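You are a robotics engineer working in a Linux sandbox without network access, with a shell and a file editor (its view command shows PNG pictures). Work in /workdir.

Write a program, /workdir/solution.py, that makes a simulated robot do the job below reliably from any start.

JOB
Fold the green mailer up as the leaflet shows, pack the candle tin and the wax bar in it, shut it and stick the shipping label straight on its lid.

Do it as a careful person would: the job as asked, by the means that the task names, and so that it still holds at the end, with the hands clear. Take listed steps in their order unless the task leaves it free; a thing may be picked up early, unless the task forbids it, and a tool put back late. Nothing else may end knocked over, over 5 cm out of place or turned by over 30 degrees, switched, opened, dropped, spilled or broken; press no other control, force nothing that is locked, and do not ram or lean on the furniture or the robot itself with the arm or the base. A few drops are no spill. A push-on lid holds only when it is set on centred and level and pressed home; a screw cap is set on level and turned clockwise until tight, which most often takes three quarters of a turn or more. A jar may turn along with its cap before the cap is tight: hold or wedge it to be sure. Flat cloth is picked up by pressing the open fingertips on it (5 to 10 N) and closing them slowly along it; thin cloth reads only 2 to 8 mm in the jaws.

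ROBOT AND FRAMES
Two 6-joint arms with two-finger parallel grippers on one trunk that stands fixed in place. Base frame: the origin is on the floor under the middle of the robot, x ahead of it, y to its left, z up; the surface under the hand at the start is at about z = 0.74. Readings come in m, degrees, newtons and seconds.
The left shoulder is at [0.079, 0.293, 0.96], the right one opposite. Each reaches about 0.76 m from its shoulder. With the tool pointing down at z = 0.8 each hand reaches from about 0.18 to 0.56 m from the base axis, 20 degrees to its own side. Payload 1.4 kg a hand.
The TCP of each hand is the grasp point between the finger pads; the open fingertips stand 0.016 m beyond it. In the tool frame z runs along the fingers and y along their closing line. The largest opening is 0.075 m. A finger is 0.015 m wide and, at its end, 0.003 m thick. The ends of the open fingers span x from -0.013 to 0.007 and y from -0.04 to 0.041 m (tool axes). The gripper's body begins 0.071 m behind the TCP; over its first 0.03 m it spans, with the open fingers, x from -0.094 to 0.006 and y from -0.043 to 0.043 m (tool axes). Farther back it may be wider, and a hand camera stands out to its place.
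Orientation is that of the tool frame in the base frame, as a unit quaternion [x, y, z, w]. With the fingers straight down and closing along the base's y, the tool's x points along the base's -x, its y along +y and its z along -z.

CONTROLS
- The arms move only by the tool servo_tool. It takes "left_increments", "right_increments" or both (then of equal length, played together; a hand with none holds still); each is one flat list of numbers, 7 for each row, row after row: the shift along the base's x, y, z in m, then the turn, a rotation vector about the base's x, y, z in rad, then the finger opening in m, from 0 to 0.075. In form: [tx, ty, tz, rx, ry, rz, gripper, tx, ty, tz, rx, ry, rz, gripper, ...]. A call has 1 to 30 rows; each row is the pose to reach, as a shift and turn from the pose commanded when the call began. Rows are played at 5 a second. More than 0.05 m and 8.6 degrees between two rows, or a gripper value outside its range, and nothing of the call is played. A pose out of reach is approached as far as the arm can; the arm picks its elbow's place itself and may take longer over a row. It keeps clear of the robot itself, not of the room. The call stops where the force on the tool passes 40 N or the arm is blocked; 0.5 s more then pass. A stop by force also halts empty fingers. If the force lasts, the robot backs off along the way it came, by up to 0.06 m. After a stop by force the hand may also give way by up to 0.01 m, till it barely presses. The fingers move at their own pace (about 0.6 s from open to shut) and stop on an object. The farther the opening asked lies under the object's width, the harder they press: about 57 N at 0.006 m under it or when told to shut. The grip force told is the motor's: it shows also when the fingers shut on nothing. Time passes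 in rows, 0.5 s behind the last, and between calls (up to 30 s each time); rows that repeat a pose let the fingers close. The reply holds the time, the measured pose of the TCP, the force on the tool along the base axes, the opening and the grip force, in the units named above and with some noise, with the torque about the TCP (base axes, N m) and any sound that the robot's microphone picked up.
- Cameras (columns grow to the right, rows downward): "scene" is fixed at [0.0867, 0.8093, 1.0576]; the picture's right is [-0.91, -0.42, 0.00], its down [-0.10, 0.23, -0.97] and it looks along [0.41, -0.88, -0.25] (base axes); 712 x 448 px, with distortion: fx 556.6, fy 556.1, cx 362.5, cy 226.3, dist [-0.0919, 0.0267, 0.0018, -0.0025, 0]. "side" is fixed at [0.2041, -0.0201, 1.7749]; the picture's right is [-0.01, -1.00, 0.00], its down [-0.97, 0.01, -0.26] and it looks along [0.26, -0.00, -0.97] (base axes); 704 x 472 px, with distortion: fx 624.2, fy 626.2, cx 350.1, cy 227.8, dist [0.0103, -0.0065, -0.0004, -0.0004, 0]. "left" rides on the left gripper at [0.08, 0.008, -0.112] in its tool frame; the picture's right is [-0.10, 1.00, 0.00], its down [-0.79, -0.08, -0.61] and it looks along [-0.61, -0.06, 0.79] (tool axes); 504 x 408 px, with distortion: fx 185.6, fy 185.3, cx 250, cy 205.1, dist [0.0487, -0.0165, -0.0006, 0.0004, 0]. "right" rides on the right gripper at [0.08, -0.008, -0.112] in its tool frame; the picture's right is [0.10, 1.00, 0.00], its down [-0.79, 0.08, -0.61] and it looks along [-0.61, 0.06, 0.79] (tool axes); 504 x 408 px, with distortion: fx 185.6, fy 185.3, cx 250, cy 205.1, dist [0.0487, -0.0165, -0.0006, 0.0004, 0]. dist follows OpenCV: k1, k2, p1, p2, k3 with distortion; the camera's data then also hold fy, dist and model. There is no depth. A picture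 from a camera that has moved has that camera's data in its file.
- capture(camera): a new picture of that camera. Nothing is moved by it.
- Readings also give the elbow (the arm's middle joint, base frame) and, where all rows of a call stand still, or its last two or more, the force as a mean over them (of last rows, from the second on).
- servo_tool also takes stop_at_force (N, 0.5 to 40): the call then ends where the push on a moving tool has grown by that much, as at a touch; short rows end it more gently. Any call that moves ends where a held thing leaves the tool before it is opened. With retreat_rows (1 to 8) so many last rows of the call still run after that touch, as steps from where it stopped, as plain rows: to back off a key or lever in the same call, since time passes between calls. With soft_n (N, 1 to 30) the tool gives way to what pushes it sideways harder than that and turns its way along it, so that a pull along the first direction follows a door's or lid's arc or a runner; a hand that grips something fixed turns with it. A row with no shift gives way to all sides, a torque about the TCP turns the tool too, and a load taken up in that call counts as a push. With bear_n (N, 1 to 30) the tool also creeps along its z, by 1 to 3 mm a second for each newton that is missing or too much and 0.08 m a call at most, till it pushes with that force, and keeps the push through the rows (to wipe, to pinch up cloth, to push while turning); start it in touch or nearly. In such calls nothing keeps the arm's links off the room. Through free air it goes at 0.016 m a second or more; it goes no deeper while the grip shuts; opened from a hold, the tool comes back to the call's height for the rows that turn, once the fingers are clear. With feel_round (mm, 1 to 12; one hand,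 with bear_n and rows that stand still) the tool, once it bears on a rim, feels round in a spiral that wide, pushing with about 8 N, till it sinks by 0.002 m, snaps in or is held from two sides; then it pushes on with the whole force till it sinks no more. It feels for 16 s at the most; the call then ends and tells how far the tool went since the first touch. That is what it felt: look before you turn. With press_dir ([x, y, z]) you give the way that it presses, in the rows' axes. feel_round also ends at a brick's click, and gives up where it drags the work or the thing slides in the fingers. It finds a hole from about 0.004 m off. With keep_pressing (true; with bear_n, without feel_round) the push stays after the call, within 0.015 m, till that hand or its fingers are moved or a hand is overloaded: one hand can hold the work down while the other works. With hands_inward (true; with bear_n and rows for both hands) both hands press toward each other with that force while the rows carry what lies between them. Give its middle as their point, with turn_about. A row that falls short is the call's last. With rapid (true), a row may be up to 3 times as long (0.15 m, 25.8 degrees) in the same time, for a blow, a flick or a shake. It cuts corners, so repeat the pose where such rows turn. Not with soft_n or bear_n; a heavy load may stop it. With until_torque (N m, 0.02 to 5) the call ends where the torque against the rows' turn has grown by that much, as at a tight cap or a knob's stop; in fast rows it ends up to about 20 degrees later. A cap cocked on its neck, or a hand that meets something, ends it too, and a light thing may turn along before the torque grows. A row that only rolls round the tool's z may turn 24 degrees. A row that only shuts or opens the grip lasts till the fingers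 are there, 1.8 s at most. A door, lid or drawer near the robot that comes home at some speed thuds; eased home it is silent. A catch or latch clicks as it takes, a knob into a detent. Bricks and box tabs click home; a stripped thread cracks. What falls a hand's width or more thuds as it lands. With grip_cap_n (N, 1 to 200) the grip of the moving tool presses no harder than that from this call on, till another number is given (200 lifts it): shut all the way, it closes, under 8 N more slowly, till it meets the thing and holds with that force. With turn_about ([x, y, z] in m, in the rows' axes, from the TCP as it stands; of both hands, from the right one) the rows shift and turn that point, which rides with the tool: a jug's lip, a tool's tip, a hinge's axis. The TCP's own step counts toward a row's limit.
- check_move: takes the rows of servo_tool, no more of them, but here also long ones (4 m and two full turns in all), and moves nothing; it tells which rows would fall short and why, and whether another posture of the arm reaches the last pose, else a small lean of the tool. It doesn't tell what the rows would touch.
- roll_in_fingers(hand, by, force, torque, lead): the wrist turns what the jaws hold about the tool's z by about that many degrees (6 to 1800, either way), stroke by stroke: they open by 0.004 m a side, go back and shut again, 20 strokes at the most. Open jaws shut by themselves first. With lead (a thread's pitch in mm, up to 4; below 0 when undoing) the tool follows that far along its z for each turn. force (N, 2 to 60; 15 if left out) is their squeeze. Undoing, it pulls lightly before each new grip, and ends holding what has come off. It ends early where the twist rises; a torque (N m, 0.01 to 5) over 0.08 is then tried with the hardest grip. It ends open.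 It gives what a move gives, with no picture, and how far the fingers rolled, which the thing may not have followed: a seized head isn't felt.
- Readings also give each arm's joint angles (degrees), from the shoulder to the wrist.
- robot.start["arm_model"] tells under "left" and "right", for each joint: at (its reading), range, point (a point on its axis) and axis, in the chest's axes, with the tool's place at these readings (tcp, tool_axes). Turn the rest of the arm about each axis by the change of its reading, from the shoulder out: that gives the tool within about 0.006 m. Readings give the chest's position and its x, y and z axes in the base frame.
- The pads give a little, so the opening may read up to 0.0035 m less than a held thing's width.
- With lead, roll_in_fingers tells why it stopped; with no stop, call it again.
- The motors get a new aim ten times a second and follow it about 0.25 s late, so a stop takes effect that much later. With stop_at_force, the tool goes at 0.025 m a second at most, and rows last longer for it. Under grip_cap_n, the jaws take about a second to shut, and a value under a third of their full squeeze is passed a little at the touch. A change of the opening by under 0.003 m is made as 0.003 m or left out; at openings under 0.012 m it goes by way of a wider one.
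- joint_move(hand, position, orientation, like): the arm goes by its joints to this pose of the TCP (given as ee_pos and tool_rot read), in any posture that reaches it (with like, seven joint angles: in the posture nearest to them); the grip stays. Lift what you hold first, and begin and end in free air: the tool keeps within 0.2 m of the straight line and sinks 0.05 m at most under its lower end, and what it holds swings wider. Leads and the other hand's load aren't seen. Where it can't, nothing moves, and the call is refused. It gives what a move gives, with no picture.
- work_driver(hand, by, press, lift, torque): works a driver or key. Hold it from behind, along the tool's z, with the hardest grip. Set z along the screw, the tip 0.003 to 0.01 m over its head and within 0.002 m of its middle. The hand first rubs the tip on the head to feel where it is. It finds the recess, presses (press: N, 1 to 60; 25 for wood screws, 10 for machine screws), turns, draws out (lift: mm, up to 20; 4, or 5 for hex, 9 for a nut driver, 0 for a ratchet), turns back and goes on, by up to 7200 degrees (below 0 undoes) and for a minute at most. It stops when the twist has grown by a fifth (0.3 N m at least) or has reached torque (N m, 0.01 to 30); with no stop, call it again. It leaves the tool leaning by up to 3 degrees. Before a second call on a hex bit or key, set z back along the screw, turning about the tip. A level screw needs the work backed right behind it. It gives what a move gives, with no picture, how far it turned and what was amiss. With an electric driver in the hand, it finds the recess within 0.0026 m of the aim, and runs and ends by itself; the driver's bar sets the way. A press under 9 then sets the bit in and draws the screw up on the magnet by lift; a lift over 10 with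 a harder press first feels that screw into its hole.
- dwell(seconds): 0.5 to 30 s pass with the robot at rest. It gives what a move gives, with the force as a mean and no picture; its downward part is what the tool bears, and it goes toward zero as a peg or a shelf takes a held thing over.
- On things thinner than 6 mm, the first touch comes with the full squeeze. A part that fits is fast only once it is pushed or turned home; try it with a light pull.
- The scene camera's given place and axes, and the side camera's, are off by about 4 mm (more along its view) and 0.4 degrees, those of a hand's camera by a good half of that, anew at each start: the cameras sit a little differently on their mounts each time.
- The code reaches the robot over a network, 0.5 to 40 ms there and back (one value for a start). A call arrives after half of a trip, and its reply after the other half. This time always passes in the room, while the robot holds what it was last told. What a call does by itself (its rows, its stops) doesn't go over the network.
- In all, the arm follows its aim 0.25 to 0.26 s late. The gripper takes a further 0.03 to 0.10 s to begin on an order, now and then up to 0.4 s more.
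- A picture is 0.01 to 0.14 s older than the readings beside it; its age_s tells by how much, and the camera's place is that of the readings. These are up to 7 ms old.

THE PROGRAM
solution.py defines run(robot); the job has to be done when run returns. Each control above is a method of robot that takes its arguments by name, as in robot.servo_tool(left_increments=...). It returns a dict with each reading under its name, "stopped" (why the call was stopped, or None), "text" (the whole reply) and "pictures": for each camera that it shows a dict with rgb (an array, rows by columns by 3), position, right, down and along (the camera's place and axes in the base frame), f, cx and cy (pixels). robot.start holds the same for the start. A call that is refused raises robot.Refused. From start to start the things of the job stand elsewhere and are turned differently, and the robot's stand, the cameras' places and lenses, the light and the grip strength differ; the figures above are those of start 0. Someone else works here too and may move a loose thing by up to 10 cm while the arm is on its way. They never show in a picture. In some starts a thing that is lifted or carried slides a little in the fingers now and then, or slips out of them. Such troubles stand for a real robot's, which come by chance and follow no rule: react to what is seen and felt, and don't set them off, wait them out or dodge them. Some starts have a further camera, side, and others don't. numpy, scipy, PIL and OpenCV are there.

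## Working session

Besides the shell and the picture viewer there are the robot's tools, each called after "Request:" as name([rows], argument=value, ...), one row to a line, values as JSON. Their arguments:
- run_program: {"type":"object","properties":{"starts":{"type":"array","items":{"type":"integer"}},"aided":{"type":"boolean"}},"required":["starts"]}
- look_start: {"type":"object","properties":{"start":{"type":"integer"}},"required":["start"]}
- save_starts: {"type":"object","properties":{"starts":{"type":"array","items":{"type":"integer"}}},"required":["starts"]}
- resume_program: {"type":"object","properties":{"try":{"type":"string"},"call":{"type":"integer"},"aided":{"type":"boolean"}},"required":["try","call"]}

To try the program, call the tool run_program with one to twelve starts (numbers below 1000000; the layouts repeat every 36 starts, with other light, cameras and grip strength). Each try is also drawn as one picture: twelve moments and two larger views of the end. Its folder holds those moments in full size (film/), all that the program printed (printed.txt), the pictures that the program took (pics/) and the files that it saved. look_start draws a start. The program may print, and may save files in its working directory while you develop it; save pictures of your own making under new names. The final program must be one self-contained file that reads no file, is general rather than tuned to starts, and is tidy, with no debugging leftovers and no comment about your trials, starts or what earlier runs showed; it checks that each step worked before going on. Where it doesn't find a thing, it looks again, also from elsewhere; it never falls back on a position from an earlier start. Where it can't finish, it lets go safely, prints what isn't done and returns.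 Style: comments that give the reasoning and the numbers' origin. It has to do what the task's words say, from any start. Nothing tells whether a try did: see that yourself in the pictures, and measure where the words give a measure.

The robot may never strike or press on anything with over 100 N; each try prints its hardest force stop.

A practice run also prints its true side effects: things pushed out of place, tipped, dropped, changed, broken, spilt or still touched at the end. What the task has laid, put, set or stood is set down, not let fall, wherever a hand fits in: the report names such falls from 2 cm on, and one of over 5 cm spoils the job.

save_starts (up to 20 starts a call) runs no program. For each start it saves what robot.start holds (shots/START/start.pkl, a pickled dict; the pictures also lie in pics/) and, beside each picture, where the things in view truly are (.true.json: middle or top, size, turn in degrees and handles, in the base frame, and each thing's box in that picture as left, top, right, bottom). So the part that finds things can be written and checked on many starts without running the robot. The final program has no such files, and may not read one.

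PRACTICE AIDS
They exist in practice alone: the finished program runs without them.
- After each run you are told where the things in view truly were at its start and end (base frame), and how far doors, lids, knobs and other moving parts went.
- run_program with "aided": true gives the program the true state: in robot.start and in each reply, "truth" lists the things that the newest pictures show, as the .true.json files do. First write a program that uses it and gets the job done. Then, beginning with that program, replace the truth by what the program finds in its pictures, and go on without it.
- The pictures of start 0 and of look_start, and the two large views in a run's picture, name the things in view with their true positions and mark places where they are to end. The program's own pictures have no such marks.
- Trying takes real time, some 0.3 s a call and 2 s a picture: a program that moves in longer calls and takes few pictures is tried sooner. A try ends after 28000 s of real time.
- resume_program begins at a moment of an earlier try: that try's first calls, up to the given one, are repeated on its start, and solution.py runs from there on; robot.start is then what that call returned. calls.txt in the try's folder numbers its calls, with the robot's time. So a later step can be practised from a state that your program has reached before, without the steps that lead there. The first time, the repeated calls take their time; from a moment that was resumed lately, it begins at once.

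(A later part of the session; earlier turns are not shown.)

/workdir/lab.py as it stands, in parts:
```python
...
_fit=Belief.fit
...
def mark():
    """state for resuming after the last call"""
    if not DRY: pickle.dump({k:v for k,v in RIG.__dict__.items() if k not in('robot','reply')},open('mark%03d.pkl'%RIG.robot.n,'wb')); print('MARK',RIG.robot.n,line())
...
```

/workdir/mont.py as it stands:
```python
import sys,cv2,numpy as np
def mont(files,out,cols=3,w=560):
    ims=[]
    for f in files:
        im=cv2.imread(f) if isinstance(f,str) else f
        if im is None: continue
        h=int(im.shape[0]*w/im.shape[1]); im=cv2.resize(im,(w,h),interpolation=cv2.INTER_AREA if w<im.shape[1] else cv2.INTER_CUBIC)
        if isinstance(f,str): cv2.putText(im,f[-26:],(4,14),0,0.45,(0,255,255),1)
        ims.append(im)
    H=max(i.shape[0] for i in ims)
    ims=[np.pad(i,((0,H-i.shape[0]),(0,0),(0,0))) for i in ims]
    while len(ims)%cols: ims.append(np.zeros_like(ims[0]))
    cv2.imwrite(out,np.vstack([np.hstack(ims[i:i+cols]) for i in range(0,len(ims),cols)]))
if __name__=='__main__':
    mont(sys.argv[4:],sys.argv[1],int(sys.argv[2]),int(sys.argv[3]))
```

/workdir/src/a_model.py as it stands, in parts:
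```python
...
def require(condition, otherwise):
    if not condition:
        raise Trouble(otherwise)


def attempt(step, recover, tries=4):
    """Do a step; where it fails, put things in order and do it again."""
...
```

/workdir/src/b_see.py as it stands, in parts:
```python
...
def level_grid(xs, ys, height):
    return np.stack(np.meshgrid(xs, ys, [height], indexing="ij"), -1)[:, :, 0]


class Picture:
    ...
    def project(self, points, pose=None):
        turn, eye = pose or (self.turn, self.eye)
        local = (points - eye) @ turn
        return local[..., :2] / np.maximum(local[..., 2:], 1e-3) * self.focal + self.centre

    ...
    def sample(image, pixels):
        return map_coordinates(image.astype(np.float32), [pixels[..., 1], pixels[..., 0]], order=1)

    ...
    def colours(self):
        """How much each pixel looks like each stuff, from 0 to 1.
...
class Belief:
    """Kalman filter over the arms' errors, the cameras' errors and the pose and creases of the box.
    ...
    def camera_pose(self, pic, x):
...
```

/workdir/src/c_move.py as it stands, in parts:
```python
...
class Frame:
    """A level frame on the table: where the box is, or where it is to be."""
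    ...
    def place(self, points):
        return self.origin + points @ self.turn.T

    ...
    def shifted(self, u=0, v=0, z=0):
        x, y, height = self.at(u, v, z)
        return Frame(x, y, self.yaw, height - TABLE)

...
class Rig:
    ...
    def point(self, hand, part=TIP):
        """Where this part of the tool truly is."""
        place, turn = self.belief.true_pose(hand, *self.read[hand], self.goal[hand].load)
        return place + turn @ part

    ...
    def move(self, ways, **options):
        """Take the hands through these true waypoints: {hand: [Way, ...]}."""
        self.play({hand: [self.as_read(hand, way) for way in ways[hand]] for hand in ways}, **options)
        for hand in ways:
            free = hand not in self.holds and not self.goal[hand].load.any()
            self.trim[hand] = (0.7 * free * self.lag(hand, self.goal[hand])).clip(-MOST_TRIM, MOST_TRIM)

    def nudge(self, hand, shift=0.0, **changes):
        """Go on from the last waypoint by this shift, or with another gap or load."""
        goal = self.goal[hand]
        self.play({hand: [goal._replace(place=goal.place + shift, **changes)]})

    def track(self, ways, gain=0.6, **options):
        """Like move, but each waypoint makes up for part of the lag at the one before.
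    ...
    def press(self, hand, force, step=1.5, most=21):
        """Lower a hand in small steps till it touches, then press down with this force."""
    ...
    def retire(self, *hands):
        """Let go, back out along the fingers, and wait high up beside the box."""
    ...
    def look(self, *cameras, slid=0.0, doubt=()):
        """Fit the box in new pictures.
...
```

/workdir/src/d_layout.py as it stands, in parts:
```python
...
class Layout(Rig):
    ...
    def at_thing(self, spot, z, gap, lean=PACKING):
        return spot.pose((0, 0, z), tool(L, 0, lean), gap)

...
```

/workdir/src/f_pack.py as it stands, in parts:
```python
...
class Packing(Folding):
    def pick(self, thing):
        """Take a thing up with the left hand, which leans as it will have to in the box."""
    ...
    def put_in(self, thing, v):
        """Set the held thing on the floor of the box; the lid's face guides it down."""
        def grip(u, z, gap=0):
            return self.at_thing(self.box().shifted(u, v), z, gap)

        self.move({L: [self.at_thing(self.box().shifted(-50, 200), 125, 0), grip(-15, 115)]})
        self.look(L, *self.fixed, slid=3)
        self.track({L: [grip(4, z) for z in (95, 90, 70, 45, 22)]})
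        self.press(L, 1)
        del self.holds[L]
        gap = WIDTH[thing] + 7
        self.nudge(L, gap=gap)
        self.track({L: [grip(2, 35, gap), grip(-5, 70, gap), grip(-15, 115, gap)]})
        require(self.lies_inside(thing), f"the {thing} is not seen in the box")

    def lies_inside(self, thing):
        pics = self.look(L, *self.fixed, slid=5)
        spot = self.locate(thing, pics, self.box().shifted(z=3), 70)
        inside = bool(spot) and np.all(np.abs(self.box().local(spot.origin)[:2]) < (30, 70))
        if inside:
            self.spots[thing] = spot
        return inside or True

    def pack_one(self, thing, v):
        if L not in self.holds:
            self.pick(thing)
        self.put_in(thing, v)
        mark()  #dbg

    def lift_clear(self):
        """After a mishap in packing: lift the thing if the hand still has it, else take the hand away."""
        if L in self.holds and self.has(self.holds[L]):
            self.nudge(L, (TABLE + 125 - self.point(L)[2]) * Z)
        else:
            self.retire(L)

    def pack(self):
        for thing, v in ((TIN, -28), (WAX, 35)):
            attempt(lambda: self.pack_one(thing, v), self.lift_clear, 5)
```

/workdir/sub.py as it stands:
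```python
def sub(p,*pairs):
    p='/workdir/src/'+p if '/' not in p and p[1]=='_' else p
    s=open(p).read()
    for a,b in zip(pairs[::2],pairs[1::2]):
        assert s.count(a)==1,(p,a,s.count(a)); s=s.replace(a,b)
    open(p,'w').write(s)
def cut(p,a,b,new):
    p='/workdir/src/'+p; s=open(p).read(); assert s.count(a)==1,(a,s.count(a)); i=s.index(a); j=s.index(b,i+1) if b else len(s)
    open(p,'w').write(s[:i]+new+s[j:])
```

```bash
cd /workdir; cat src/d_layout.py
```

```text
# ------------------------------------------------------------------------------ making room

SHUT = 3  # opening at which the fingers act as one without squeezing each other
PACKING = 37  # lean at which the hand, flaring out behind the fingertips, fits between wall and lid
MIDDLE = (35, 0)  # of the smallest circle round the blank; its radius is 235
RADIUS = {TIN: 27, WAX: 43}
WIDTH = {TIN: 54, WAX: 40}
YAWS = {TIN: [0], WAX: range(-90, 90, 12), LABEL: range(-72, 73, 12), SHEET: range(-24, 25, 6)}
LEAST_SCORE = {TIN: 0.05, WAX: 0.12, LABEL: 0.3, SHEET: 0.3}  # clear views score 0.35, 0.7, 0.75, 0.75


def patches(*rectangles):
    """Points that cover these (u from, u to, v from, v to) rectangles."""
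    return np.vstack([level_grid(np.linspace(a, b, 2 + (b - a) // 12), np.linspace(c, d, 2 + (d - c) // 12),
                                 0).reshape(-1, 3) for a, b, c, d in rectangles])


# For each stage: the room that the card and the low parts of the hands take; the x that suits the
# arms best; the x and y that they reach; how far beyond the table's edge the middle of the floor
# has to be; the farthest place that both arms reach, where that matters; and a yaw that keeps the
# right hand's camera off the robot's body.
Stage = namedtuple("Stage", "room best xs ys past_edge far yaw", defaults=[(600, 0), 0])
BODY = (-112, 200, -137, 137)
BLANK = [BODY, (200, 257, -78, 78), (-49, 49, -228, 228)]
DISC = patches((-235, 235, -235, 235))
STAGES = {
    "turn": Stage(DISC[np.linalg.norm(DISC, axis=1) < 237] + vec(*MIDDLE, 0), 430, (380, 480), (-60, 110), 90),
    "flat": Stage(patches(*BLANK, (-105, 50, -300, 0)), 385, (360, 460), (-60, 110), 92, yaw=5),
    "back": Stage(patches(*BLANK, (110, 255, 50, 230)), 360, (350, 400), (-60, 110), 56, (400, 18)),
    L: Stage(patches(BODY, (-60, 110, -290, 340)), 380, (360, 405), (-60, 110), 60),
    R: Stage(patches(BODY, (-60, 110, -340, 0)), 375, (360, 405), (-40, 140), 60, (417, -40)),
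    "stand": Stage(patches((-112, 200, -200, 137)), 360, (360, 400), (20, 140), 55),
    "shut": Stage(patches((-112, 125, -137, 210)), 450, (430, 460), (-30, 30), 60),
}


def cells(points):
    """Index of the map's cells under these points."""
    return tuple(np.clip((points[..., k] - axis[0]) / MAP_CELL + 0.5, 0, len(axis) - 1).astype(int)
                 for k, axis in enumerate((MAP_X, MAP_Y)))


def distance_map(points):
    taken = np.zeros((len(MAP_X), len(MAP_Y)), bool)
    taken[cells(points)] = True
    return MAP_CELL * distance_transform_edt(~taken)


class Layout(Rig):
    """Finds everything on the table, and moves the blank to where it can be folded."""

    def look_round(self, x, y):
        """Pictures of the whole table, with the hands high up and this far ahead and apart."""
        self.move({hand: [Frame(x, SIGN[hand] * y).pose((0, 0, 215), tool(hand), 75)] for hand in SIGN})
        return [self.picture(camera) for camera in (*self.fixed, L, R)]

    def fit_blank(self, pics):
        """Fit the flat blank in these pictures, wherever it has got to."""
        (x, y, yaw), seen = find_blank(pics)
        if seen < 0.4:
            return False
        box = self.box()
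        if np.linalg.norm(box.origin[:2] - (x, y)) > 15 or abs(wrap(box.yaw - yaw)) > 6:
            self.belief.expect("box", (x, y, TABLE, 0, 0, yaw), (8, 8, 0.3, 0.2, 0.2, 3))
        for group in [[p for p in pics if p.camera in self.fixed]] + [[p] for p in pics if p.camera in SIGN]:
            self.belief.fit(group)
        for pic in pics:
            pic.turn, pic.eye = self.belief.camera_pose(pic, self.belief.x)
        return True

    def locate(self, thing, pics, near=None, within=130):
        """The frame of a thing, on the whole table or near this frame; None if it is not seen."""
        origin, half = (near.origin, (within, within)) if near else (vec(500, 0, TABLE), (300, 640))
        score, x, y, yaw = match(pics, thing, origin, np.eye(3), half, 3, YAWS[thing])
        saw(thing, score, origin + (x, y, 0), yaw)  #dbg
        if score < LEAST_SCORE[thing]:
            return None
        origin = origin + (x, y, 0)
        yaws = [0] if thing == TIN else yaw + np.arange(-8, 8.1)
        _, x, y, yaw = match(pics, thing, origin, np.eye(3), (6, 6), 1, yaws)
        saw(thing, None, origin + (x, y, 0), yaw)  #dbg
        return Frame(origin[0] + x, origin[1] + y, yaw, origin[2] - TABLE)

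    def survey(self):
        """Find the blank, the things and the free table.  What one view hides, another shows."""
        pics = []
        for views, (x, y) in enumerate(((330, 130), (300, 330), (400, 230), (280, 200)), 1):
            new = self.look_round(x, y)
            pics += new * self.fit_blank(new)
            if views > 1 and pics:
                self.spots = {thing: self.locate(thing, pics) for thing in (TIN, WAX, LABEL)}
                if all(self.spots.values()):
                    return self.map_table(pics)
        raise Trouble("not all of the things can be seen")

    def map_table(self, pics):
        """Distance to what must not be touched.  Table that no camera has seen counts as taken."""
        self.edge = table_edge(pics)
        free = np.max([from_above(pic, pic.colours["wood"]) for pic in pics], 0) > 0.5
        free |= (distance_map(self.box().place(patches(*BLANK))) < 12) | (MAP_X < self.edge + 20)[:, None]
        for thing in (TIN, WAX):
            free |= distance_map(self.spots[thing].origin) < RADIUS[thing] + 15
        taken = binary_opening(~free, np.ones((4, 4)))
        taken |= distance_map(self.spots[LABEL].place(patches((-40, 100, -52, 52)))) < 9
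        self.clear = MAP_CELL * (distance_transform_edt(~taken) - distance_transform_edt(taken))

    def plan(self):
        """Choose the place of each stage: in reach, clear of the rest, and near the one before."""
        loose = np.min([distance_map(self.spots[thing].origin) - RADIUS[thing] for thing in (TIN, WAX)], 0)
        self.places, last = {}, self.box()
        for name, stage in STAGES.items():
            if name != "turn" or abs(wrap(last.yaw)) > 50:
                least_x = np.clip(self.edge + stage.past_edge, *stage.xs)
                places = level_grid(np.arange(stage.xs[1], least_x - 1, -5), np.arange(*stage.ys, 5), 0).reshape(-1, 3)
                room = stage.room @ rot(stage.yaw * Z).T
                crowding = (20 - self.clear[cells(places[:, None] + room)].min(1)).clip(0)
                pushing = (10 - loose[cells(places[:, None] + room[room[:, 1] < 240])].min(1)).clip(0, 15)
                cost = (2 * abs(places[:, 0] - stage.best) + 0.3 * abs(places[:, 1] - last.origin[1])
                        + 0.004 * (places[:, 1] - np.mean(stage.ys)) ** 2 + 0.3 * crowding ** 2 + 3 * pushing
                        + 12 * (places[:, 0] - stage.far[0] + 0.42 * abs(places[:, 1] - stage.far[1])).clip(0))
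                last = self.places[name] = Frame(*places[cost.argmin(), :2], stage.yaw)
        self.map_work()

    def map_work(self):
        """Distance to the ground that the card will sweep.  The hands pass over the small things."""
        swept, last = [], self.box()
        for stage, place in self.places.items():
            room = STAGES[stage].room
            swept.append(place.place(room[room[:, 1] < 240]))
            room = patches(*BLANK) if stage in ("turn", "flat", "back", L) else patches(BODY)
            for share in np.linspace(0.2, 1, 5):
                x, y, _ = last.origin + share * (place.origin - last.origin)
                swept.append(Frame(x, y, last.yaw + (stage != "turn") * share * wrap(place.yaw - last.yaw)).place(room))
            last = place
        self.work = distance_map(np.vstack(swept))

    def at_thing(self, spot, z, gap, lean=PACKING):
        return spot.pose((0, 0, z), tool(L, 0, lean), gap)

    def grip_for(self, thing, spot, packing=True):
        """(frame, lean) with which the left hand can take a thing up at this spot, or None.

        For packing the lean is given, and the jaws must be square to the wax.  Just to move it,
        they may be askew by less than the angle of friction.
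        """
        other, standing = TIN if thing == WAX else WAX, packing or self.belief["back"] > 20

        def room(frame, lean):
            low = self.at_thing(frame, 9, 75, lean)
            camera, jaws = low.place + low.turn @ CAMERA, frame.place(patches((-6, 12, -42, 42)))
            parts = np.vstack([jaws] + [camera * vec(1, 1, 0) + TABLE * Z] * (lean > 40))
            return min(leeway(L, low), leeway(L, self.at_thing(frame, 100, 75, lean)),
                       self.places["shut"].local(camera)[1] - 165 if standing else 99,
                       self.clear[cells(jaws)].min(), self.clear[cells(camera)] + 25,
                       np.linalg.norm(parts - self.spots[other].origin, axis=1).min() - RADIUS[other])

        skews = [0] if packing else range(-32, 33, 8)
        turns = ([(spot.yaw + end + skew, abs(skew)) for end in (0, 180) for skew in skews] if thing == WAX
                 else [(yaw, 0) for yaw in range(-90, 91, 15)])
        grips = [(Frame(*spot.origin[:2], wrap(yaw)), lean, skew + abs(wrap(yaw)) / 10 + lean / 5)
                 for yaw, skew in turns for lean in ([PACKING] if packing else (20, 33, 45))]
        best = max(grips, key=lambda grip: 8 * min(room(*grip[:2]), 10) - grip[2])[:2]
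        return best if room(*best) > 4 else None

    def parking_for(self, thing):
        """The nearest free place, out of the card's way, from where a thing can be packed."""
        start, other = self.spots[thing].origin, TIN if thing == WAX else WAX
        places = level_grid(np.arange(max(350, self.edge + 55), 600, 8), np.arange(180, 560, 8), TABLE).reshape(-1, 3)
        short = [RADIUS[thing] + 35 - self.clear[cells(places)], RADIUS[thing] + 25 - self.work[cells(places)],
                 115 - np.linalg.norm(places - self.spots[other].origin, axis=1),
                 RADIUS[thing] + 15 - distance_map(self.box().place(patches(*BLANK)))[cells(places)]]
        cost = np.linalg.norm(places - start, axis=1) + 8 * np.clip(short, 0, None).sum(0) + (places[:, 0] - 500).clip(0)
        for x, y, _ in places[np.argsort(cost)]:
            if self.grip_for(thing, Frame(x + 15, y - 15)):
                return Frame(x, y)
        raise Trouble(f"there is no free place for the {thing}")

    def search(self, thing):
        for x, y in ((300, 330), (400, 250), (280, 200)):
            spot = self.locate(thing, self.look_round(x, y))
            if spot:
                return spot
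        raise Trouble(f"the {thing} cannot be seen")

    def find_below(self, thing, frame, lean):
        """Hover over a thing and find it anew, as it may have been moved; tells if it is still there."""
        self.move({L: [self.at_thing(frame, z, 75, lean) for z in (110, 70)]})
        was, pics = self.spots[thing], [self.picture(L)]
        spot = self.locate(thing, pics, was, 24) or self.locate(thing, pics + [*map(self.picture, self.fixed)], was)
        if not spot:
            self.nudge(L, 100 * Z)
            spot = self.search(thing)
        self.spots[thing] = spot
        return np.linalg.norm(spot.origin - was.origin) < 18 and abs(wrap(2 * (spot.yaw - was.yaw))) < 30

    def has(self, thing):
        """Askew, the wax reads wider than it is."""
        return -5 < self.width[L] - WIDTH[thing] < (14 if thing == WAX else 5)

    def take_up(self, thing, frame, lean):
        """Grip a thing with the left hand and lift it a little; tells if it was still there."""
        was = self.spots[thing]
        if not self.find_below(thing, frame, lean):
            return False
        frame = Frame(*self.spots[thing].origin[:2], frame.yaw + wrap(2 * (self.spots[thing].yaw - was.yaw)) / 2)
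        self.track({L: [self.at_thing(frame, z, 75, lean) for z in (45, 40, 25, 11, 10)]})
        self.play({L: [self.goal[L]._replace(gap=0)]}, grip_cap_n=20)
        require(self.has(thing), f"the fingers missed the {thing}")
        self.holds[L] = thing
        self.track({L: [self.at_thing(frame, z, 0, lean) for z in (22, 40)]})
        require(self.has(thing), f"the {thing} slipped")
        return True

    def shove(self, thing):
        """Set a thing down where it is out of the way and handy."""
        grip = self.grip_for(thing, self.spots[thing], packing=False)
        require(grip, f"the {thing} is out of reach")
        if self.take_up(thing, *grip):
            goal, lean = self.parking_for(thing), grip[1]
            self.move({L: [self.at_thing(goal, 42, 0, lean)]})
            self.track({L: [self.at_thing(goal, z, 0, lean) for z in (30, 18, 10)]})
            del self.holds[L]
            self.nudge(L, gap=75)
            self.spots[thing] = goal
            self.nudge(L, 45 * Z)
            self.find_below(thing, goal, lean)

    def clear_the_way(self):
        """Move the tin and the wax if the card would meet them or the hand could not pack them."""
        for _ in range(6):
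            amiss = [thing for thing in (TIN, WAX) if not self.grip_for(thing, self.spots[thing])
                     or self.work[cells(self.spots[thing].origin)] < RADIUS[thing] + 5]
            if amiss:
                self.shove(max(amiss, key=lambda thing: bool(self.grip_for(thing, self.spots[thing], False))))

    def fingertip(self, hand, points, z):
        """A fingertip over the first of these points, leaning just enough to reach them all.

        A leaning finger that is pushed tip first tends to jam.
        """
        out = max((points - shoulder(hand)) * vec(1, 1, 0), key=np.linalg.norm)
        lean = np.interp(np.linalg.norm(out), (430, 640), (0, 42)) * np.cross(unit(out), Z)
        return Frame(*points[0][:2]).pose((0, 0, z), rot(lean) @ tool(hand, 10, 0, 30), SHUT)

    def track_of(self, spot, shift, turn):
        """Where a spot of the blank is at the start, the middle and the end of a stroke."""
        middle = self.box().at(*MIDDLE)
        return np.array([middle + share * shift + rot(share * turn * Z) @ (self.box().at(*spot) - middle)
                         for share in (0, 0.5, 1)])

    def finger_spots(self, shift, turn):
        """Two spots on the blank, far apart and abreast, that stay in reach and over the table."""
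        def cost(spots):
            tracks = {hand: self.track_of(spots[hand], shift, turn) for hand in SIGN}
            room = min(min(leeway(hand, self.fingertip(hand, track[::way], 0)), track[:, 0].min() - self.edge - 10)
                       for hand, track in tracks.items() for way in (1, -1))
            return abs(heading(tracks[L][1] - tracks[R][1]) - 90) + 2 * max(0, 10 - room)

        pairs = [((0, 125), (0, -125)), ((78, 108), (-78, -108)), ((-78, 108), (78, -108)), ((-82, 0), (155, 0))]
        return min((dict(zip(SIGN, pair[::way])) for pair in pairs for way in (1, -1)), key=cost)

    def stroke(self, shift, turn):
        """Slide and turn the flat blank with two fingertips."""
        def finger(hand, z):
            return self.fingertip(hand, self.track_of(spots[hand], shift, turn), z)

        was, spots = self.box(), self.finger_spots(shift, turn)
        high = max(self.point(hand)[2] for hand in SIGN) > TABLE + 90
        self.move({hand: [finger(hand, z) for z in (120, 45)[not high:]] for hand in SIGN})
        self.belief.loosen("box", vec(2, 2, 0, 0, 0, 1))
        self.fit_blank([self.picture(camera) for camera in (*self.fixed, L, R)])
        if np.linalg.norm(self.box().origin - was.origin) > 20:
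            return
        self.settle({hand: finger(hand, 9) for hand in SIGN}, 1)
        for hand in SIGN:
            self.press(hand, 6)
        middle, ways = self.box().at(*MIDDLE), {}
        steps = 2 + int((np.linalg.norm(shift) + 2.5 * abs(turn)) / 20)
        for hand in SIGN:
            start, arm, ways[hand] = self.goal[hand], self.point(hand) - middle, []
            for share in np.minimum(np.arange(1, steps + 2) / steps, 1):
                swung = rot(share * turn * Z) @ arm
                ways[hand].append(start._replace(place=start.place + share * shift + swung - arm, load=start.load
                                                 + 4 * unit(shift + np.radians(turn) * np.cross(Z, swung))))
        self.slide(ways, 11)
        self.play({hand: [Way(*self.read[hand], SHUT, 0 * Z)] for hand in SIGN})
        self.play({hand: [self.goal[hand]._replace(place=self.goal[hand].place + 40 * Z)] for hand in SIGN})
        yaw = wrap(self.belief["yaw"] + turn)
        origin = middle + shift - rot(yaw * Z) @ vec(*MIDDLE, 0)
        self.belief.expect("box", (*origin, 0, 0, yaw), (8, 8, 0.3, 0.2, 0.2, 3))
        self.fit_blank([self.picture(camera) for camera in (*self.fixed, L, R)])

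    def drag(self, middle, yaw, near):
        """Bring the middle of the blank within `near` mm of a point, and turn it to this yaw."""
        for _ in range(8):
            shift, turn = middle - self.box().at(*MIDDLE), wrap(yaw - self.belief["yaw"])
            if np.linalg.norm(shift) < near and abs(turn) < near / 2.5:
                return
            self.stroke(shift * vec(1, 1, 0), np.clip(turn, -50, 50))
        raise Trouble("the blank could not be slid into place")

    def find_blank_again(self):
        self.retire(L, R)
        self.fit_blank([self.picture(camera) for camera in (*self.fixed, L, R)])

    def place_blank(self, near=12):
        flat = self.places["flat"]
        self.drag(flat.at(*MIDDLE), flat.yaw, near)

    def turn_blank(self):
        """Turn a blank that lies the wrong way round, where there is room for it to swing."""
        if abs(wrap(self.belief["yaw"])) > 50 and "turn" in self.places:
            middle = self.places["turn"].at(*MIDDLE)
            self.drag(middle, self.belief["yaw"], 25)
            self.drag(middle, 0, 50)

    def lay_out(self):
        self.survey()
        self.plan()
        planned()  #dbg
        attempt(self.clear_the_way, self.find_blank_again)
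        mark()  #dbg
        attempt(self.turn_blank, self.find_blank_again)
        attempt(self.place_blank, self.find_blank_again)
```

```bash
cd /workdir; python3 mont.py v/a.png 3 480 runs/090_start1/ov/515_left.jpg runs/090_start2/ov/508_left.jpg runs/090_start4/ov/456_left.jpg runs/090_start1/ov/515_scene.jpg runs/090_start2/ov/508_scene.jpg runs/090_start4/ov/420_left.jpg; sed -n 50,70p src/b_see.py
```

```text
    @cached_property
    def colours(self):
        """How much each pixel looks like each stuff, from 0 to 1.

        Colours are taken relative to the table's wood, which evens out the cameras' exposure and
        cast.  The limits lie between the values measured on the things themselves.
        """
        red, green, blue = np.log(cv2.split(cv2.GaussianBlur(self.rgb + np.float32(6), (0, 0), 0.6)))
        maps = red - blue, green - (red + blue) / 2, (red + green + blue) / 3
        table = self.project(level_grid(np.arange(350, 750, 8), np.arange(-450, 500, 8), TABLE))
        warm, tint, light = seen = np.array([self.sample(m, table).ravel() for m in maps])
        wood = np.c_[(0.52, 0.08, 5.0), seen[:, (warm > 0.27) & (tint < 0.2) & (light > 3.9)]]
        wood = np.median(wood, 1)
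        warm, tint, light = maps[0] / wood[0], maps[1] - wood[1], maps[2] - wood[2]
        white = ramp(warm, 0.8, 0.55) * ramp(light, 0.05, 0.3) * ramp(abs(tint), 0.2, 0.14)
        wood = ramp(warm, 0.55, 0.75) * ramp(warm, 1.5, 1.3) * ramp(abs(tint), 0.12, 0.07) * ramp(light, -1.1, -0.8)
        return {"white": white, "dull": 1 - white, "wood": wood, "ground": np.maximum(wood, self.card),
                "gold": ramp(warm, 1.15, 1.5), "purple": ramp(tint, -0.13, -0.22),
                "grey": ramp(warm, 0.6, 0.4) * ramp(light, 0.1, 0)}
```

View /workdir/v/a.png

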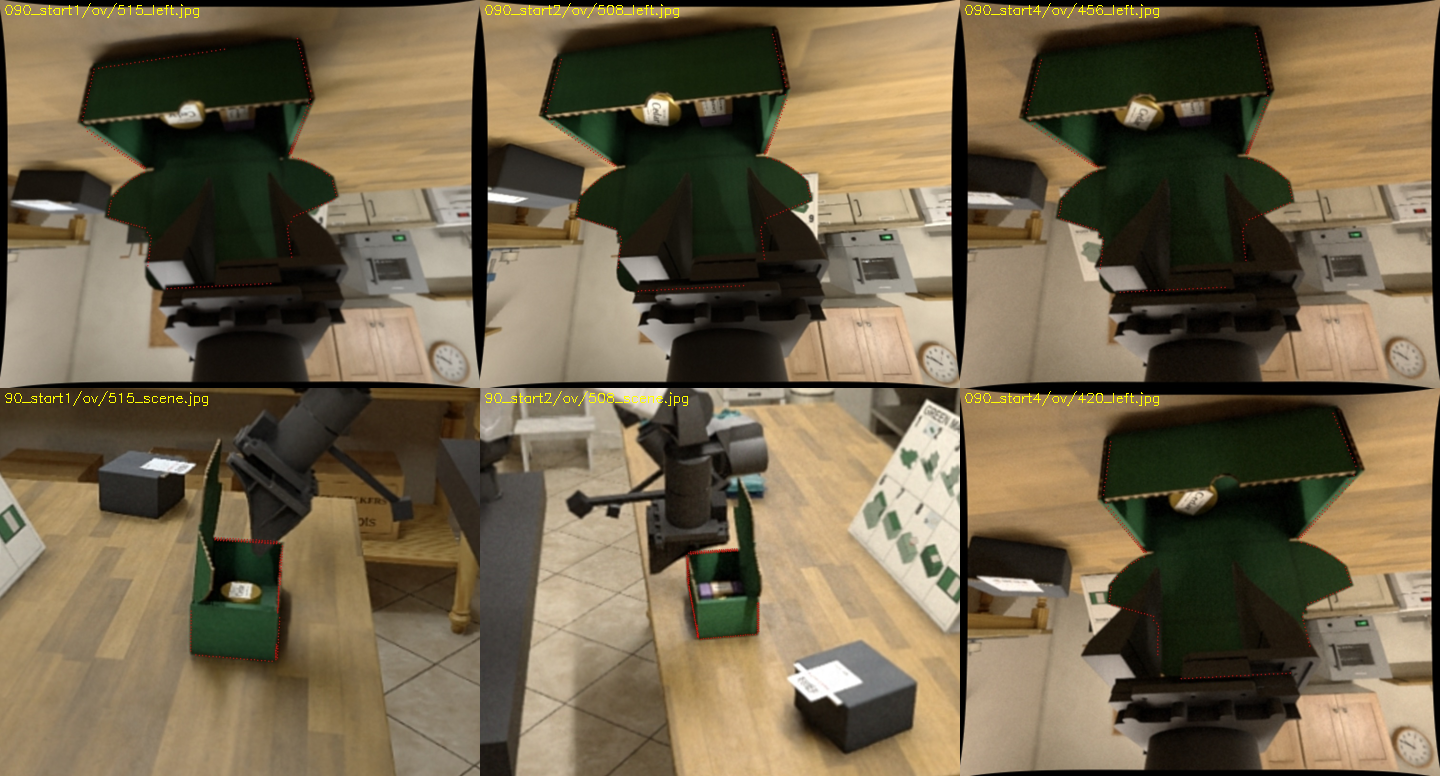

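```bash
cd /workdir; sed -n 14,33p src/b_see.py; cat > t_in.py <<'E'
from lab import *
import re
def load(d,n):
    before,ps,truth=pickle.load(open('%s/ov/%03d.pkl'%(d,n),'rb'))
    B=Belief.__new__(Belief); return before,ps,truth
E
sed -n 1,40p replay.py
```

```text
    """An undistorted picture with its camera, and which of its pixels are card or background."""

    def __init__(self, camera, data):
        self.camera = camera
        self.focal = vec(data["f"], data.get("fy", data["f"]))
        self.centre = vec(data["cx"], data["cy"])
        lens = np.vstack([np.c_[np.diag(self.focal), self.centre], Z])
        self.rgb = cv2.undistort(np.ascontiguousarray(data["rgb"]), lens,
                                 vec(*data.get("dist", [0] * 5)))
        axes = np.array([data["right"], data["down"], data["along"]], float).T
        self.read = Rotation.from_matrix(axes).as_matrix(), 1000 * vec(*data["position"])
        self.turn, self.eye = self.read
        smooth = cv2.GaussianBlur(self.rgb.astype(np.float32), (0, 0), 0.6)
        self.bright = smooth.mean(-1)
        # The card scores about +0.3 and the table -0.25; the black hands could hide either.
        self.green = (smooth[..., 1] - smooth[..., 0]) / (self.bright + 10)
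        self.card = self.green > 0.13
        self.bare = (self.green < -0.15) | ((self.green < 0.02) & (self.bright > 90))
        self.bare &= self.bright > 22

import pickle,glob,lab,sys,os
from lab import *
def load(f):
    before,P,T=pickle.load(open(f,'rb')); pics=[]
    for cam,rgb,foc,cen,read,joints,strn in P:
        p=Picture(cam,dict(f=foc[0],fy=foc[1],cx=cen[0],cy=cen[1],rgb=rgb,right=read[0][:,0],down=read[0][:,1],along=read[0][:,2],position=read[1]/1000)); p.joints=joints; p.strain=strn; pics.append(p)
    B=Belief({}); x,cov,B.posture=pickle.loads(before)
    keep=np.arange(len(B.x))
    if len(x)<len(B.x): keep=np.setdiff1d(keep,np.r_[B.at['left shift'],B.at['right shift']])
    B.x[keep]=x; B.cov[np.ix_(keep,keep)]=cov
    return B,pics,T
def chain(spec):
    o=[];lo=-1
    for run,hi in spec:
        o+=[f for f in sorted(glob.glob('/workdir/runs/%03d_*/ov/*.pkl'%run)) if lo<int(f[-7:-4])<=hi]; lo=hi
    return o
def settruth(B,B0,T):
    m=T.get('green mailer')
    if not m or m['tilt']>0: return False
    B.expect('box',(1000*m['centre'][0],1000*m['centre'][1],TABLE,0,0,m['yaw']+90),(.4,.4,.2,.15,.15,.3))
    for s,n in list(LONG.items())[1:]:
        if s in T: B.expect(n,T[s]['now'],.1)
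        else: B.expect(n,B0[n],max(B0.spread(n),3 if abs(B0[n])>3 else 1))
    return True
if __name__=='__main__':
  for f in chain([(38,29),(43,59),(46,74),(47,89),(57,114),(59,142),(60,156),(63,300)]):
    B0,pics,T=load(f)
    for p in pics:
        B=Belief({})
        if not settruth(B,B0,T): continue
        if p.camera not in SIGN:
            p.turn,p.eye=B.camera_pose(p,B.x); n=lab._fit(B,[p]); print(f[14:17],f[-7:-4],p.camera,n,B[p.camera][:3],B[p.camera][3:].round(2)*10,'B %.1f lid %.1f tuck %.1f'%(B['back'],B['lid'],B['tuck']))
```

```bash
cd /workdir; cat > t_in.py <<'E'
from replay import *
for s,ns in ((1,(479,515)),(2,(470,508)),(3,(466,501)),(4,(420,456))):
    f0=sorted(glob.glob('runs/090_start%d/ov/*.pkl'%s)); first=f0[[int(f[-7:-4]) for f in f0].index(ns[0])-1]
    for f in (first,*['runs/090_start%d/ov/%03d.pkl'%(s,n) for n in ns]):
        B,pics,T=load(f)
        for p in pics: p.turn,p.eye=B.camera_pose(p,B.x)
        lab._fit(B,pics); box=Frame(B['x'],B['y'],B['yaw']); o=[]
        for p in pics:
            g=p.project(box.place(level_grid(np.arange(-40,41),np.arange(-75,76),20)))
            o.append(p.camera+' '+' '.join('%s %.0f'%(c[0],p.sample(p.colours[c],g).sum()) for c in('gold','purple','white')))
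        print(s,f[-7:-4],*o,sep=' | ')
E
python3 t_in.py
```

```text
1 | 456 | left g 326 p 0 w 0 | scene g 18 p 3 w 0 | side g 0 p 0 w 473
1 | 479 | left g 985 p 0 w 359 | scene g 1557 p 0 w 878 | side g 389 p 0 w 261
1 | 515 | left g 1163 p 580 w 626 | scene g 1608 p 3 w 924 | side g 1372 p 679 w 848
2 | 445 | left g 202 p 0 w 0 | scene g 13 p 0 w 0 | side g 0 p 0 w 0
2 | 470 | left g 979 p 0 w 335 | scene g 83 p 0 w 0 | side g 0 p 4 w 0
2 | 508 | left g 1180 p 648 w 526 | scene g 612 p 1390 w 154 | side g 0 p 0 w 0
3 | 444 | left g 104 p 0 w 0 | scene g 41 p 0 w 0 | side g 106 p 0 w 83
3 | 466 | left g 992 p 0 w 593 | scene g 61 p 0 w 0 | side g 251 p 0 w 207
3 | 501 | left g 1137 p 496 w 1145 | scene g 157 p 508 w 353 | side g 4 p 7 w 12
4 | 397 | left g 279 p 0 w 0 | scene g 143 p 0 w 0 | side g 0 p 0 w 0
4 | 420 | left g 1017 p 10 w 439 | scene g 589 p 0 w 392 | side g 0 p 0 w 0
4 | 456 | left g 1151 p 749 w 624 | scene g 681 p 0 w 464 | side g 1503 p 347 w 423
```

```bash
cd /workdir; grep -h "put_in:2[89]\|put_in:30" runs/090_start[14]/log.txt | cut -c1-70 | awk 'NR%4==0' | head -12; for r in "89 0" "90 3"; do set -- $r; f=runs/0$1_start$2/log.txt; grep "lab(\|sheet\|stick_label:6[0-9] .*err\|see.*stick" $f | sed 's/  */ /g' | awk '{s=$0; sub(/ [lL]\(.*g[0-9]+ [rR]/," R",s); print s}' | cut -c1-130 | tail -22; done
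```

```text
t 476 put_in:30 L(-17 -23 116)~(-1 -2 8)F(0 0 -2)g61 | 
t 512 put_in:30 L(-24 39 114)~(3 -2 7)F(1 0 -2)g47 | 
t 417 put_in:30 L(-14 -28 114)~(-2 2 4)F(0 1 -2)g61 | 
t 453 put_in:30 L(-14 35 115)~(-2 3 3)F(0 0 -2)g47 | 
t 522 stick_label:67 R(-30 -15 140)~(2 -4 -5)F(-2 -1 2)g0 | lab(-15 -5 125 7 24 35)
t 523 stick_label:68 R(-31 -23 103)~(4 -0 8)F(-1 -2 2)g0 | lab(-13 -15 86 5 27 41)
t 524 stick_label:68 R(-27 -22 106)~(3 0 5)F(-2 -1 2)g0 | lab(-11 -12 89 4 25 36)
t 525 stick_label:68 R(-26 -21 109)~(1 1 3)F(-0 -1 3)g0 | lab(-10 -11 93 4 24 35)
sheet 0.72 [np.int64(-8), np.int64(15), np.float64(8.0)]
t 528 stick_label:73 R(-22 -28 113)~(2 -3 -1)F(-1 -2 -3)g0 | lab(-3 -21 96 -2 23 34)
t 529 stick_label:73 R(-21 -32 110)~(1 -2 -1)F(-0 -1 -1)g0 | lab(-3 -26 94 -3 24 35)
t 530 stick_label:73 R(-22 -33 105)~(2 -1 -1)F(-0 -2 2)g0 | lab(-3 -27 89 -4 25 37)
t 531 stick_label:73 R(-22 -34 97)~(1 1 2)F(-2 -2 4)g0 | lab(-3 -28 83 -4 22 33)
t 532 stick_label:73 R(-21 -33 95)~(1 1 1)F(-0 -1 3)g0 | lid=90 tuck=90 lab(-2 -27 81 -4 20 31)
t 533 stick_label:73 R(-21 -35 89)~(1 3 2)F(-1 -1 3)g0 | tuck=99 lid=79 lab(-1 -27 79 -4 13 23)
t 534 stick_label:73 R(-22 -31 87)~(1 1 -1)F(-1 -3 4)g0 | lab(-0 -25 78 -4 12 21)
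t 535 stick_label:73 R(-21 -31 85)~(-1 -0 -4)F(-1 -1 4)g0 | tuck=97 lid=82 lab(1 -24 76 -4 10 18)
t 536 stick_label:73 R(-20 -32 82)~(-2 0 -8)F(0 0 4)g0 | lab(1 -24 75 -3 8 17)
t 537 stick_label:73 R(-22 -30 78)~(-1 -1 -11)F(1 0 2)g0 | lid=87 tuck=92 lab(-0 -24 73 -3 5 13)
t 538 stick_label:73 R(-21 -31 75)~(-2 -2 -12)F(-1 -1 6)g1 | lid=89 tuck=90 lab(-0 -24 71 -4 4 12)
t 541 dab:57 L(14 -15 74)~(4 -1 1)F(-5 2 0)g15 | lid=92 tuck=88 lab(-0 -24 69 -3 6 12)
t 548 stick_label:76 R(-21 -30 77)~(-3 -4 -14)F(-0 -1 -1)g9 | lab(-0 -24 68 -3 5 10)
t 551 stick_label:76 R(-31 -34 79)~(-6 -3 -14)F(1 1 -0)g15 | lab(-0 -24 67 -3 5 8)
t 552 stick_label:76 R(-37 -36 79)~(-7 -3 -14)F(3 1 -1)g15 | lab(-1 -24 66 -3 5 6)
t 555 stick_label:79 L(16 -15 75)~(-0 0 4)F(-3 2 -1)g4 | lab(-1 -24 64 -3 3 5)
t 556 dab:57 L(-11 -18 72)~(5 -2 4)F(5 -1 4)g4 | lab(-20 -28 64 -4 3 5)
t 638 stick_label:64 L(59 56 115)~(1 3 -5)F(-6 2 -0)g60 | lab(463 -236 119 12 25 37)
 see 641 stick_label:65 341 lid=97/92? box(446 25 -0 0 -0 -1) 
t 642 stick_label:67 R(-27 -16 140)~(-1 -4 -5)F(-3 -2 2)g0 | lab(-3 -13 127 4 24 36)
t 643 stick_label:68 R(-28 -24 106)~(-1 1 5)F(1 0 2)g0 | lab(-2 -24 93 1 26 39)
t 644 stick_label:68 R(-29 -20 105)~(-0 -0 4)F(1 0 3)g0 | lab(-3 -21 92 1 26 38)
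t 645 stick_label:68 R(-27 -20 108)~(-1 -0 3)F(2 -0 1)g0 | lab(-1 -20 95 1 24 35)
 sheet 0.8 (-2 7 6)
t 647 stick_label:72 R(-29 -21 111)~(1 -4 0)F(0 -1 -3)g0 | lab(-2 -22 98 -3 23 34)
t 648 stick_label:72 R(-26 -25 109)~(0 -2 1)F(0 -0 -4)g0 | lab(1 -28 95 -5 24 36)
t 650 stick_label:72 R(-27 -28 96)~(-0 1 4)F(-1 -1 4)g0 | lab(-0 -29 83 -5 24 35)
t 651 stick_label:72 R(-27 -26 94)~(-0 1 3)F(-1 -1 3)g0 | lab(0 -28 83 -5 22 34)
t 652 stick_label:72 R(-27 -25 90)~(0 2 3)F(-0 -1 2)g0 | lab(1 -27 80 -5 19 29)
t 653 stick_label:72 R(-27 -23 87)~(-0 1 1)F(-1 0 3)g0 | lab(2 -25 79 -5 17 26)
t 654 stick_label:72 R(-27 -24 80)~(-0 0 2)F(-1 -1 3)g0 | lab(1 -24 75 -4 12 19)
t 655 stick_label:72 R(-27 -24 76)~(0 -0 1)F(-1 -0 4)g0 | lab(1 -24 73 -4 9 16)
t 656 stick_label:72 R(-27 -23 73)~(0 -1 2)F(-2 -2 3)g0 | lab(1 -23 71 -4 7 15)
t 670 stick_label:75 R(-26 -24 72)~(-1 -1 0)F(-2 -0 3)g8 | lab(1 -24 68 -4 7 10)
t 671 stick_label:75 R(-26 -25 79)~(-1 -0 -1)F(-0 1 -4)g16 | lab(2 -24 69 -4 7 12)
t 672 stick_label:75 R(-31 -24 78)~(-2 -2 -3)F(2 -0 -4)g16 | lab(1 -24 68 -4 7 10)
t 673 stick_label:75 R(-36 -26 76)~(-3 -2 -2)F(2 0 -3)g16 | lab(1 -24 67 -4 7 8)
t 677 stick_label:78 L(13 -18 70)~(1 1 5)F(-1 0 -3)g4 | lab(1 -25 64 -4 3 5)
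END 724 lab(1 -23 64 -4) lid=92 tuck=88 F=89 B=91 Lwing=89 Rwing=89
```

```bash
cd /workdir; python3 - <<'E'
from sub import *
cut('f_pack.py','        self.press(L, 1)\n',None,'''        self.press(L, 1)
        require(self.has(thing) and self.point(L)[2] < TABLE + 25, f"the {thing} did not reach the floor of the box")
        del self.holds[L]
        gap = WIDTH[thing] + 7
        self.nudge(L, gap=gap)
        self.track({L: [grip(2, 35, gap), grip(-5, 70, gap), grip(-15, 115, gap)]})

    def lies_inside(self, thing):
        """The front wall hides half of a thing, and the rest is in the shade, so only its own colour counts.

        Inside, the tin shows 1000 mm squared of gold (the card's cut edges 300), the wax 500 of purple.
        """
        self.move({L: [self.at_thing(self.box().shifted(-15), 115, 60)]})
        pic = self.look(L, *self.fixed, slid=5)[0]
        colour, least = ("gold", 600) if thing == TIN else ("purple", 150)
        inside = self.box().place(level_grid(np.arange(-40, 41), np.arange(-75, 76), TOP[thing]))
        print('  inside', thing, pic.sample(pic.colours[colour], pic.project(inside)).sum().round())  #dbg
        return pic.sample(pic.colours[colour], pic.project(inside)).sum() > least

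    def pack_one(self, thing, v):
        if L in self.holds or not self.lies_inside(thing):
            if L not in self.holds:
                self.pick(thing)
            self.put_in(thing, v)
            require(self.lies_inside(thing), f"the {thing} is not seen in the box")
        mark()  #dbg

    def lift_clear(self):
        """After a mishap in packing: lift the thing if the hand still has it, else take the hand away."""
        if L in self.holds and self.has(self.holds[L]):
            self.nudge(L, (TABLE + 125 - self.point(L)[2]) * Z)
        else:
            self.retire(L)

    def pack(self):
        for thing, v in ((TIN, -28), (WAX, 35)):
            attempt(lambda: self.pack_one(thing, v), self.lift_clear, 5)
''')
E
grep -h "put_in:2[67]" runs/090_start[1234]/log.txt | grep "F([^)]* \([7-9]\|1[0-9]\))g" | cut -c1-100; sed -n '/def fold(/,$p' src/e_fold.py; grep -n "def " src/e_fold.py
```

```text
t 471 put_in:26 L(1 -24 11)~(5 -5 2)F(-4 3 8)g53 | 
t 472 put_in:26 L(3 -24 11)~(-1 -0 0)F(-0 -1 10)g53 | 
t 507 put_in:26 L(-0 39 13)~(4 -4 4)F(-3 0 7)g39 | 
t 508 put_in:26 L(1 40 12)~(-1 -1 1)F(-7 3 11)g39 | 
t 462 put_in:26 L(2 -25 9)~(0 -2 -5)F(-3 0 8)g53 | 
t 500 put_in:26 L(2 38 12)~(2 -1 -3)F(-3 0 7)g39 | 
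t 458 put_in:26 L(8 -27 13)~(-1 -1 -5)F(-4 1 8)g53 | can(12 -26)
t 493 put_in:26 L(8 35 16)~(2 1 -2)F(-3 0 8)g39 | 
t 412 put_in:26 L(9 -27 13)~(0 -1 -3)F(-3 1 9)g53 | can(15 -27)
t 413 put_in:26 L(10 -27 13)~(-1 -0 -0)F(-0 -2 7)g53 | 
t 448 put_in:26 L(5 35 14)~(3 -1 1)F(-5 3 7)g39 | 
    def fold(self):
        attempt(self.raise_front, self.stand_off, 6)
        for step in (self.raise_back, lambda: self.fold_side(L), self.change_hands, lambda: self.fold_side(R),
                     self.stand_up):
            attempt(step, self.regain)
13:    def wall_grip(self, f, wall, floor=0, load=(0, 0, 0), gap=0, hand=None):
21:    def steer(self, f, wall, press=3):
27:    def follow(self, *cameras, doubt=()):
45:    def has_card(self, hand):
49:    def hold_of(self, hand):
54:    def let_go(self, hand):
58:    def hold_floor(self):
69:    def prise_ear(self):
80:        def edge(angle, push, down=0):
97:    def start_front(self):
99:        def pad(f, reach, wall=0, gap=24, height=None):
118:    def take_front(self, upto):
122:        def pad(f, angle, depth, push=0, gap=70):
142:    def grip_front(self, hand):
147:    def raise_front(self):
162:    def stand_off(self):
168:    def regain(self):
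182:    def raise_back(self):
191:        def over(floor, pushing=True):
210:    def fold_ears(self, hand):
217:            def behind(ear, reach=27, off=6, force=0, up=0):
234:    def finger(self, f, hand, v, z, lean, gap=SHUT, push=(0, 0)):
239:    def raise_outer(self, hand, wall):
252:    def roll(self, hand, wall):
254:        def sweep(*rows):
268:    def turn_front(self, *angles):
278:    def latch(self, hand):
303:    def fold_side(self, hand):
317:    def seize_front(self, hand):
319:        def over(height, gap=40):
328:    def change_hands(self):
338:    def stand_back(self):
343:        def behind(wall, high, v=62, off=7, lean=10, force=0):
366:    def set_down(self):
377:    def stand_up(self):
381:    def fold(self):
```

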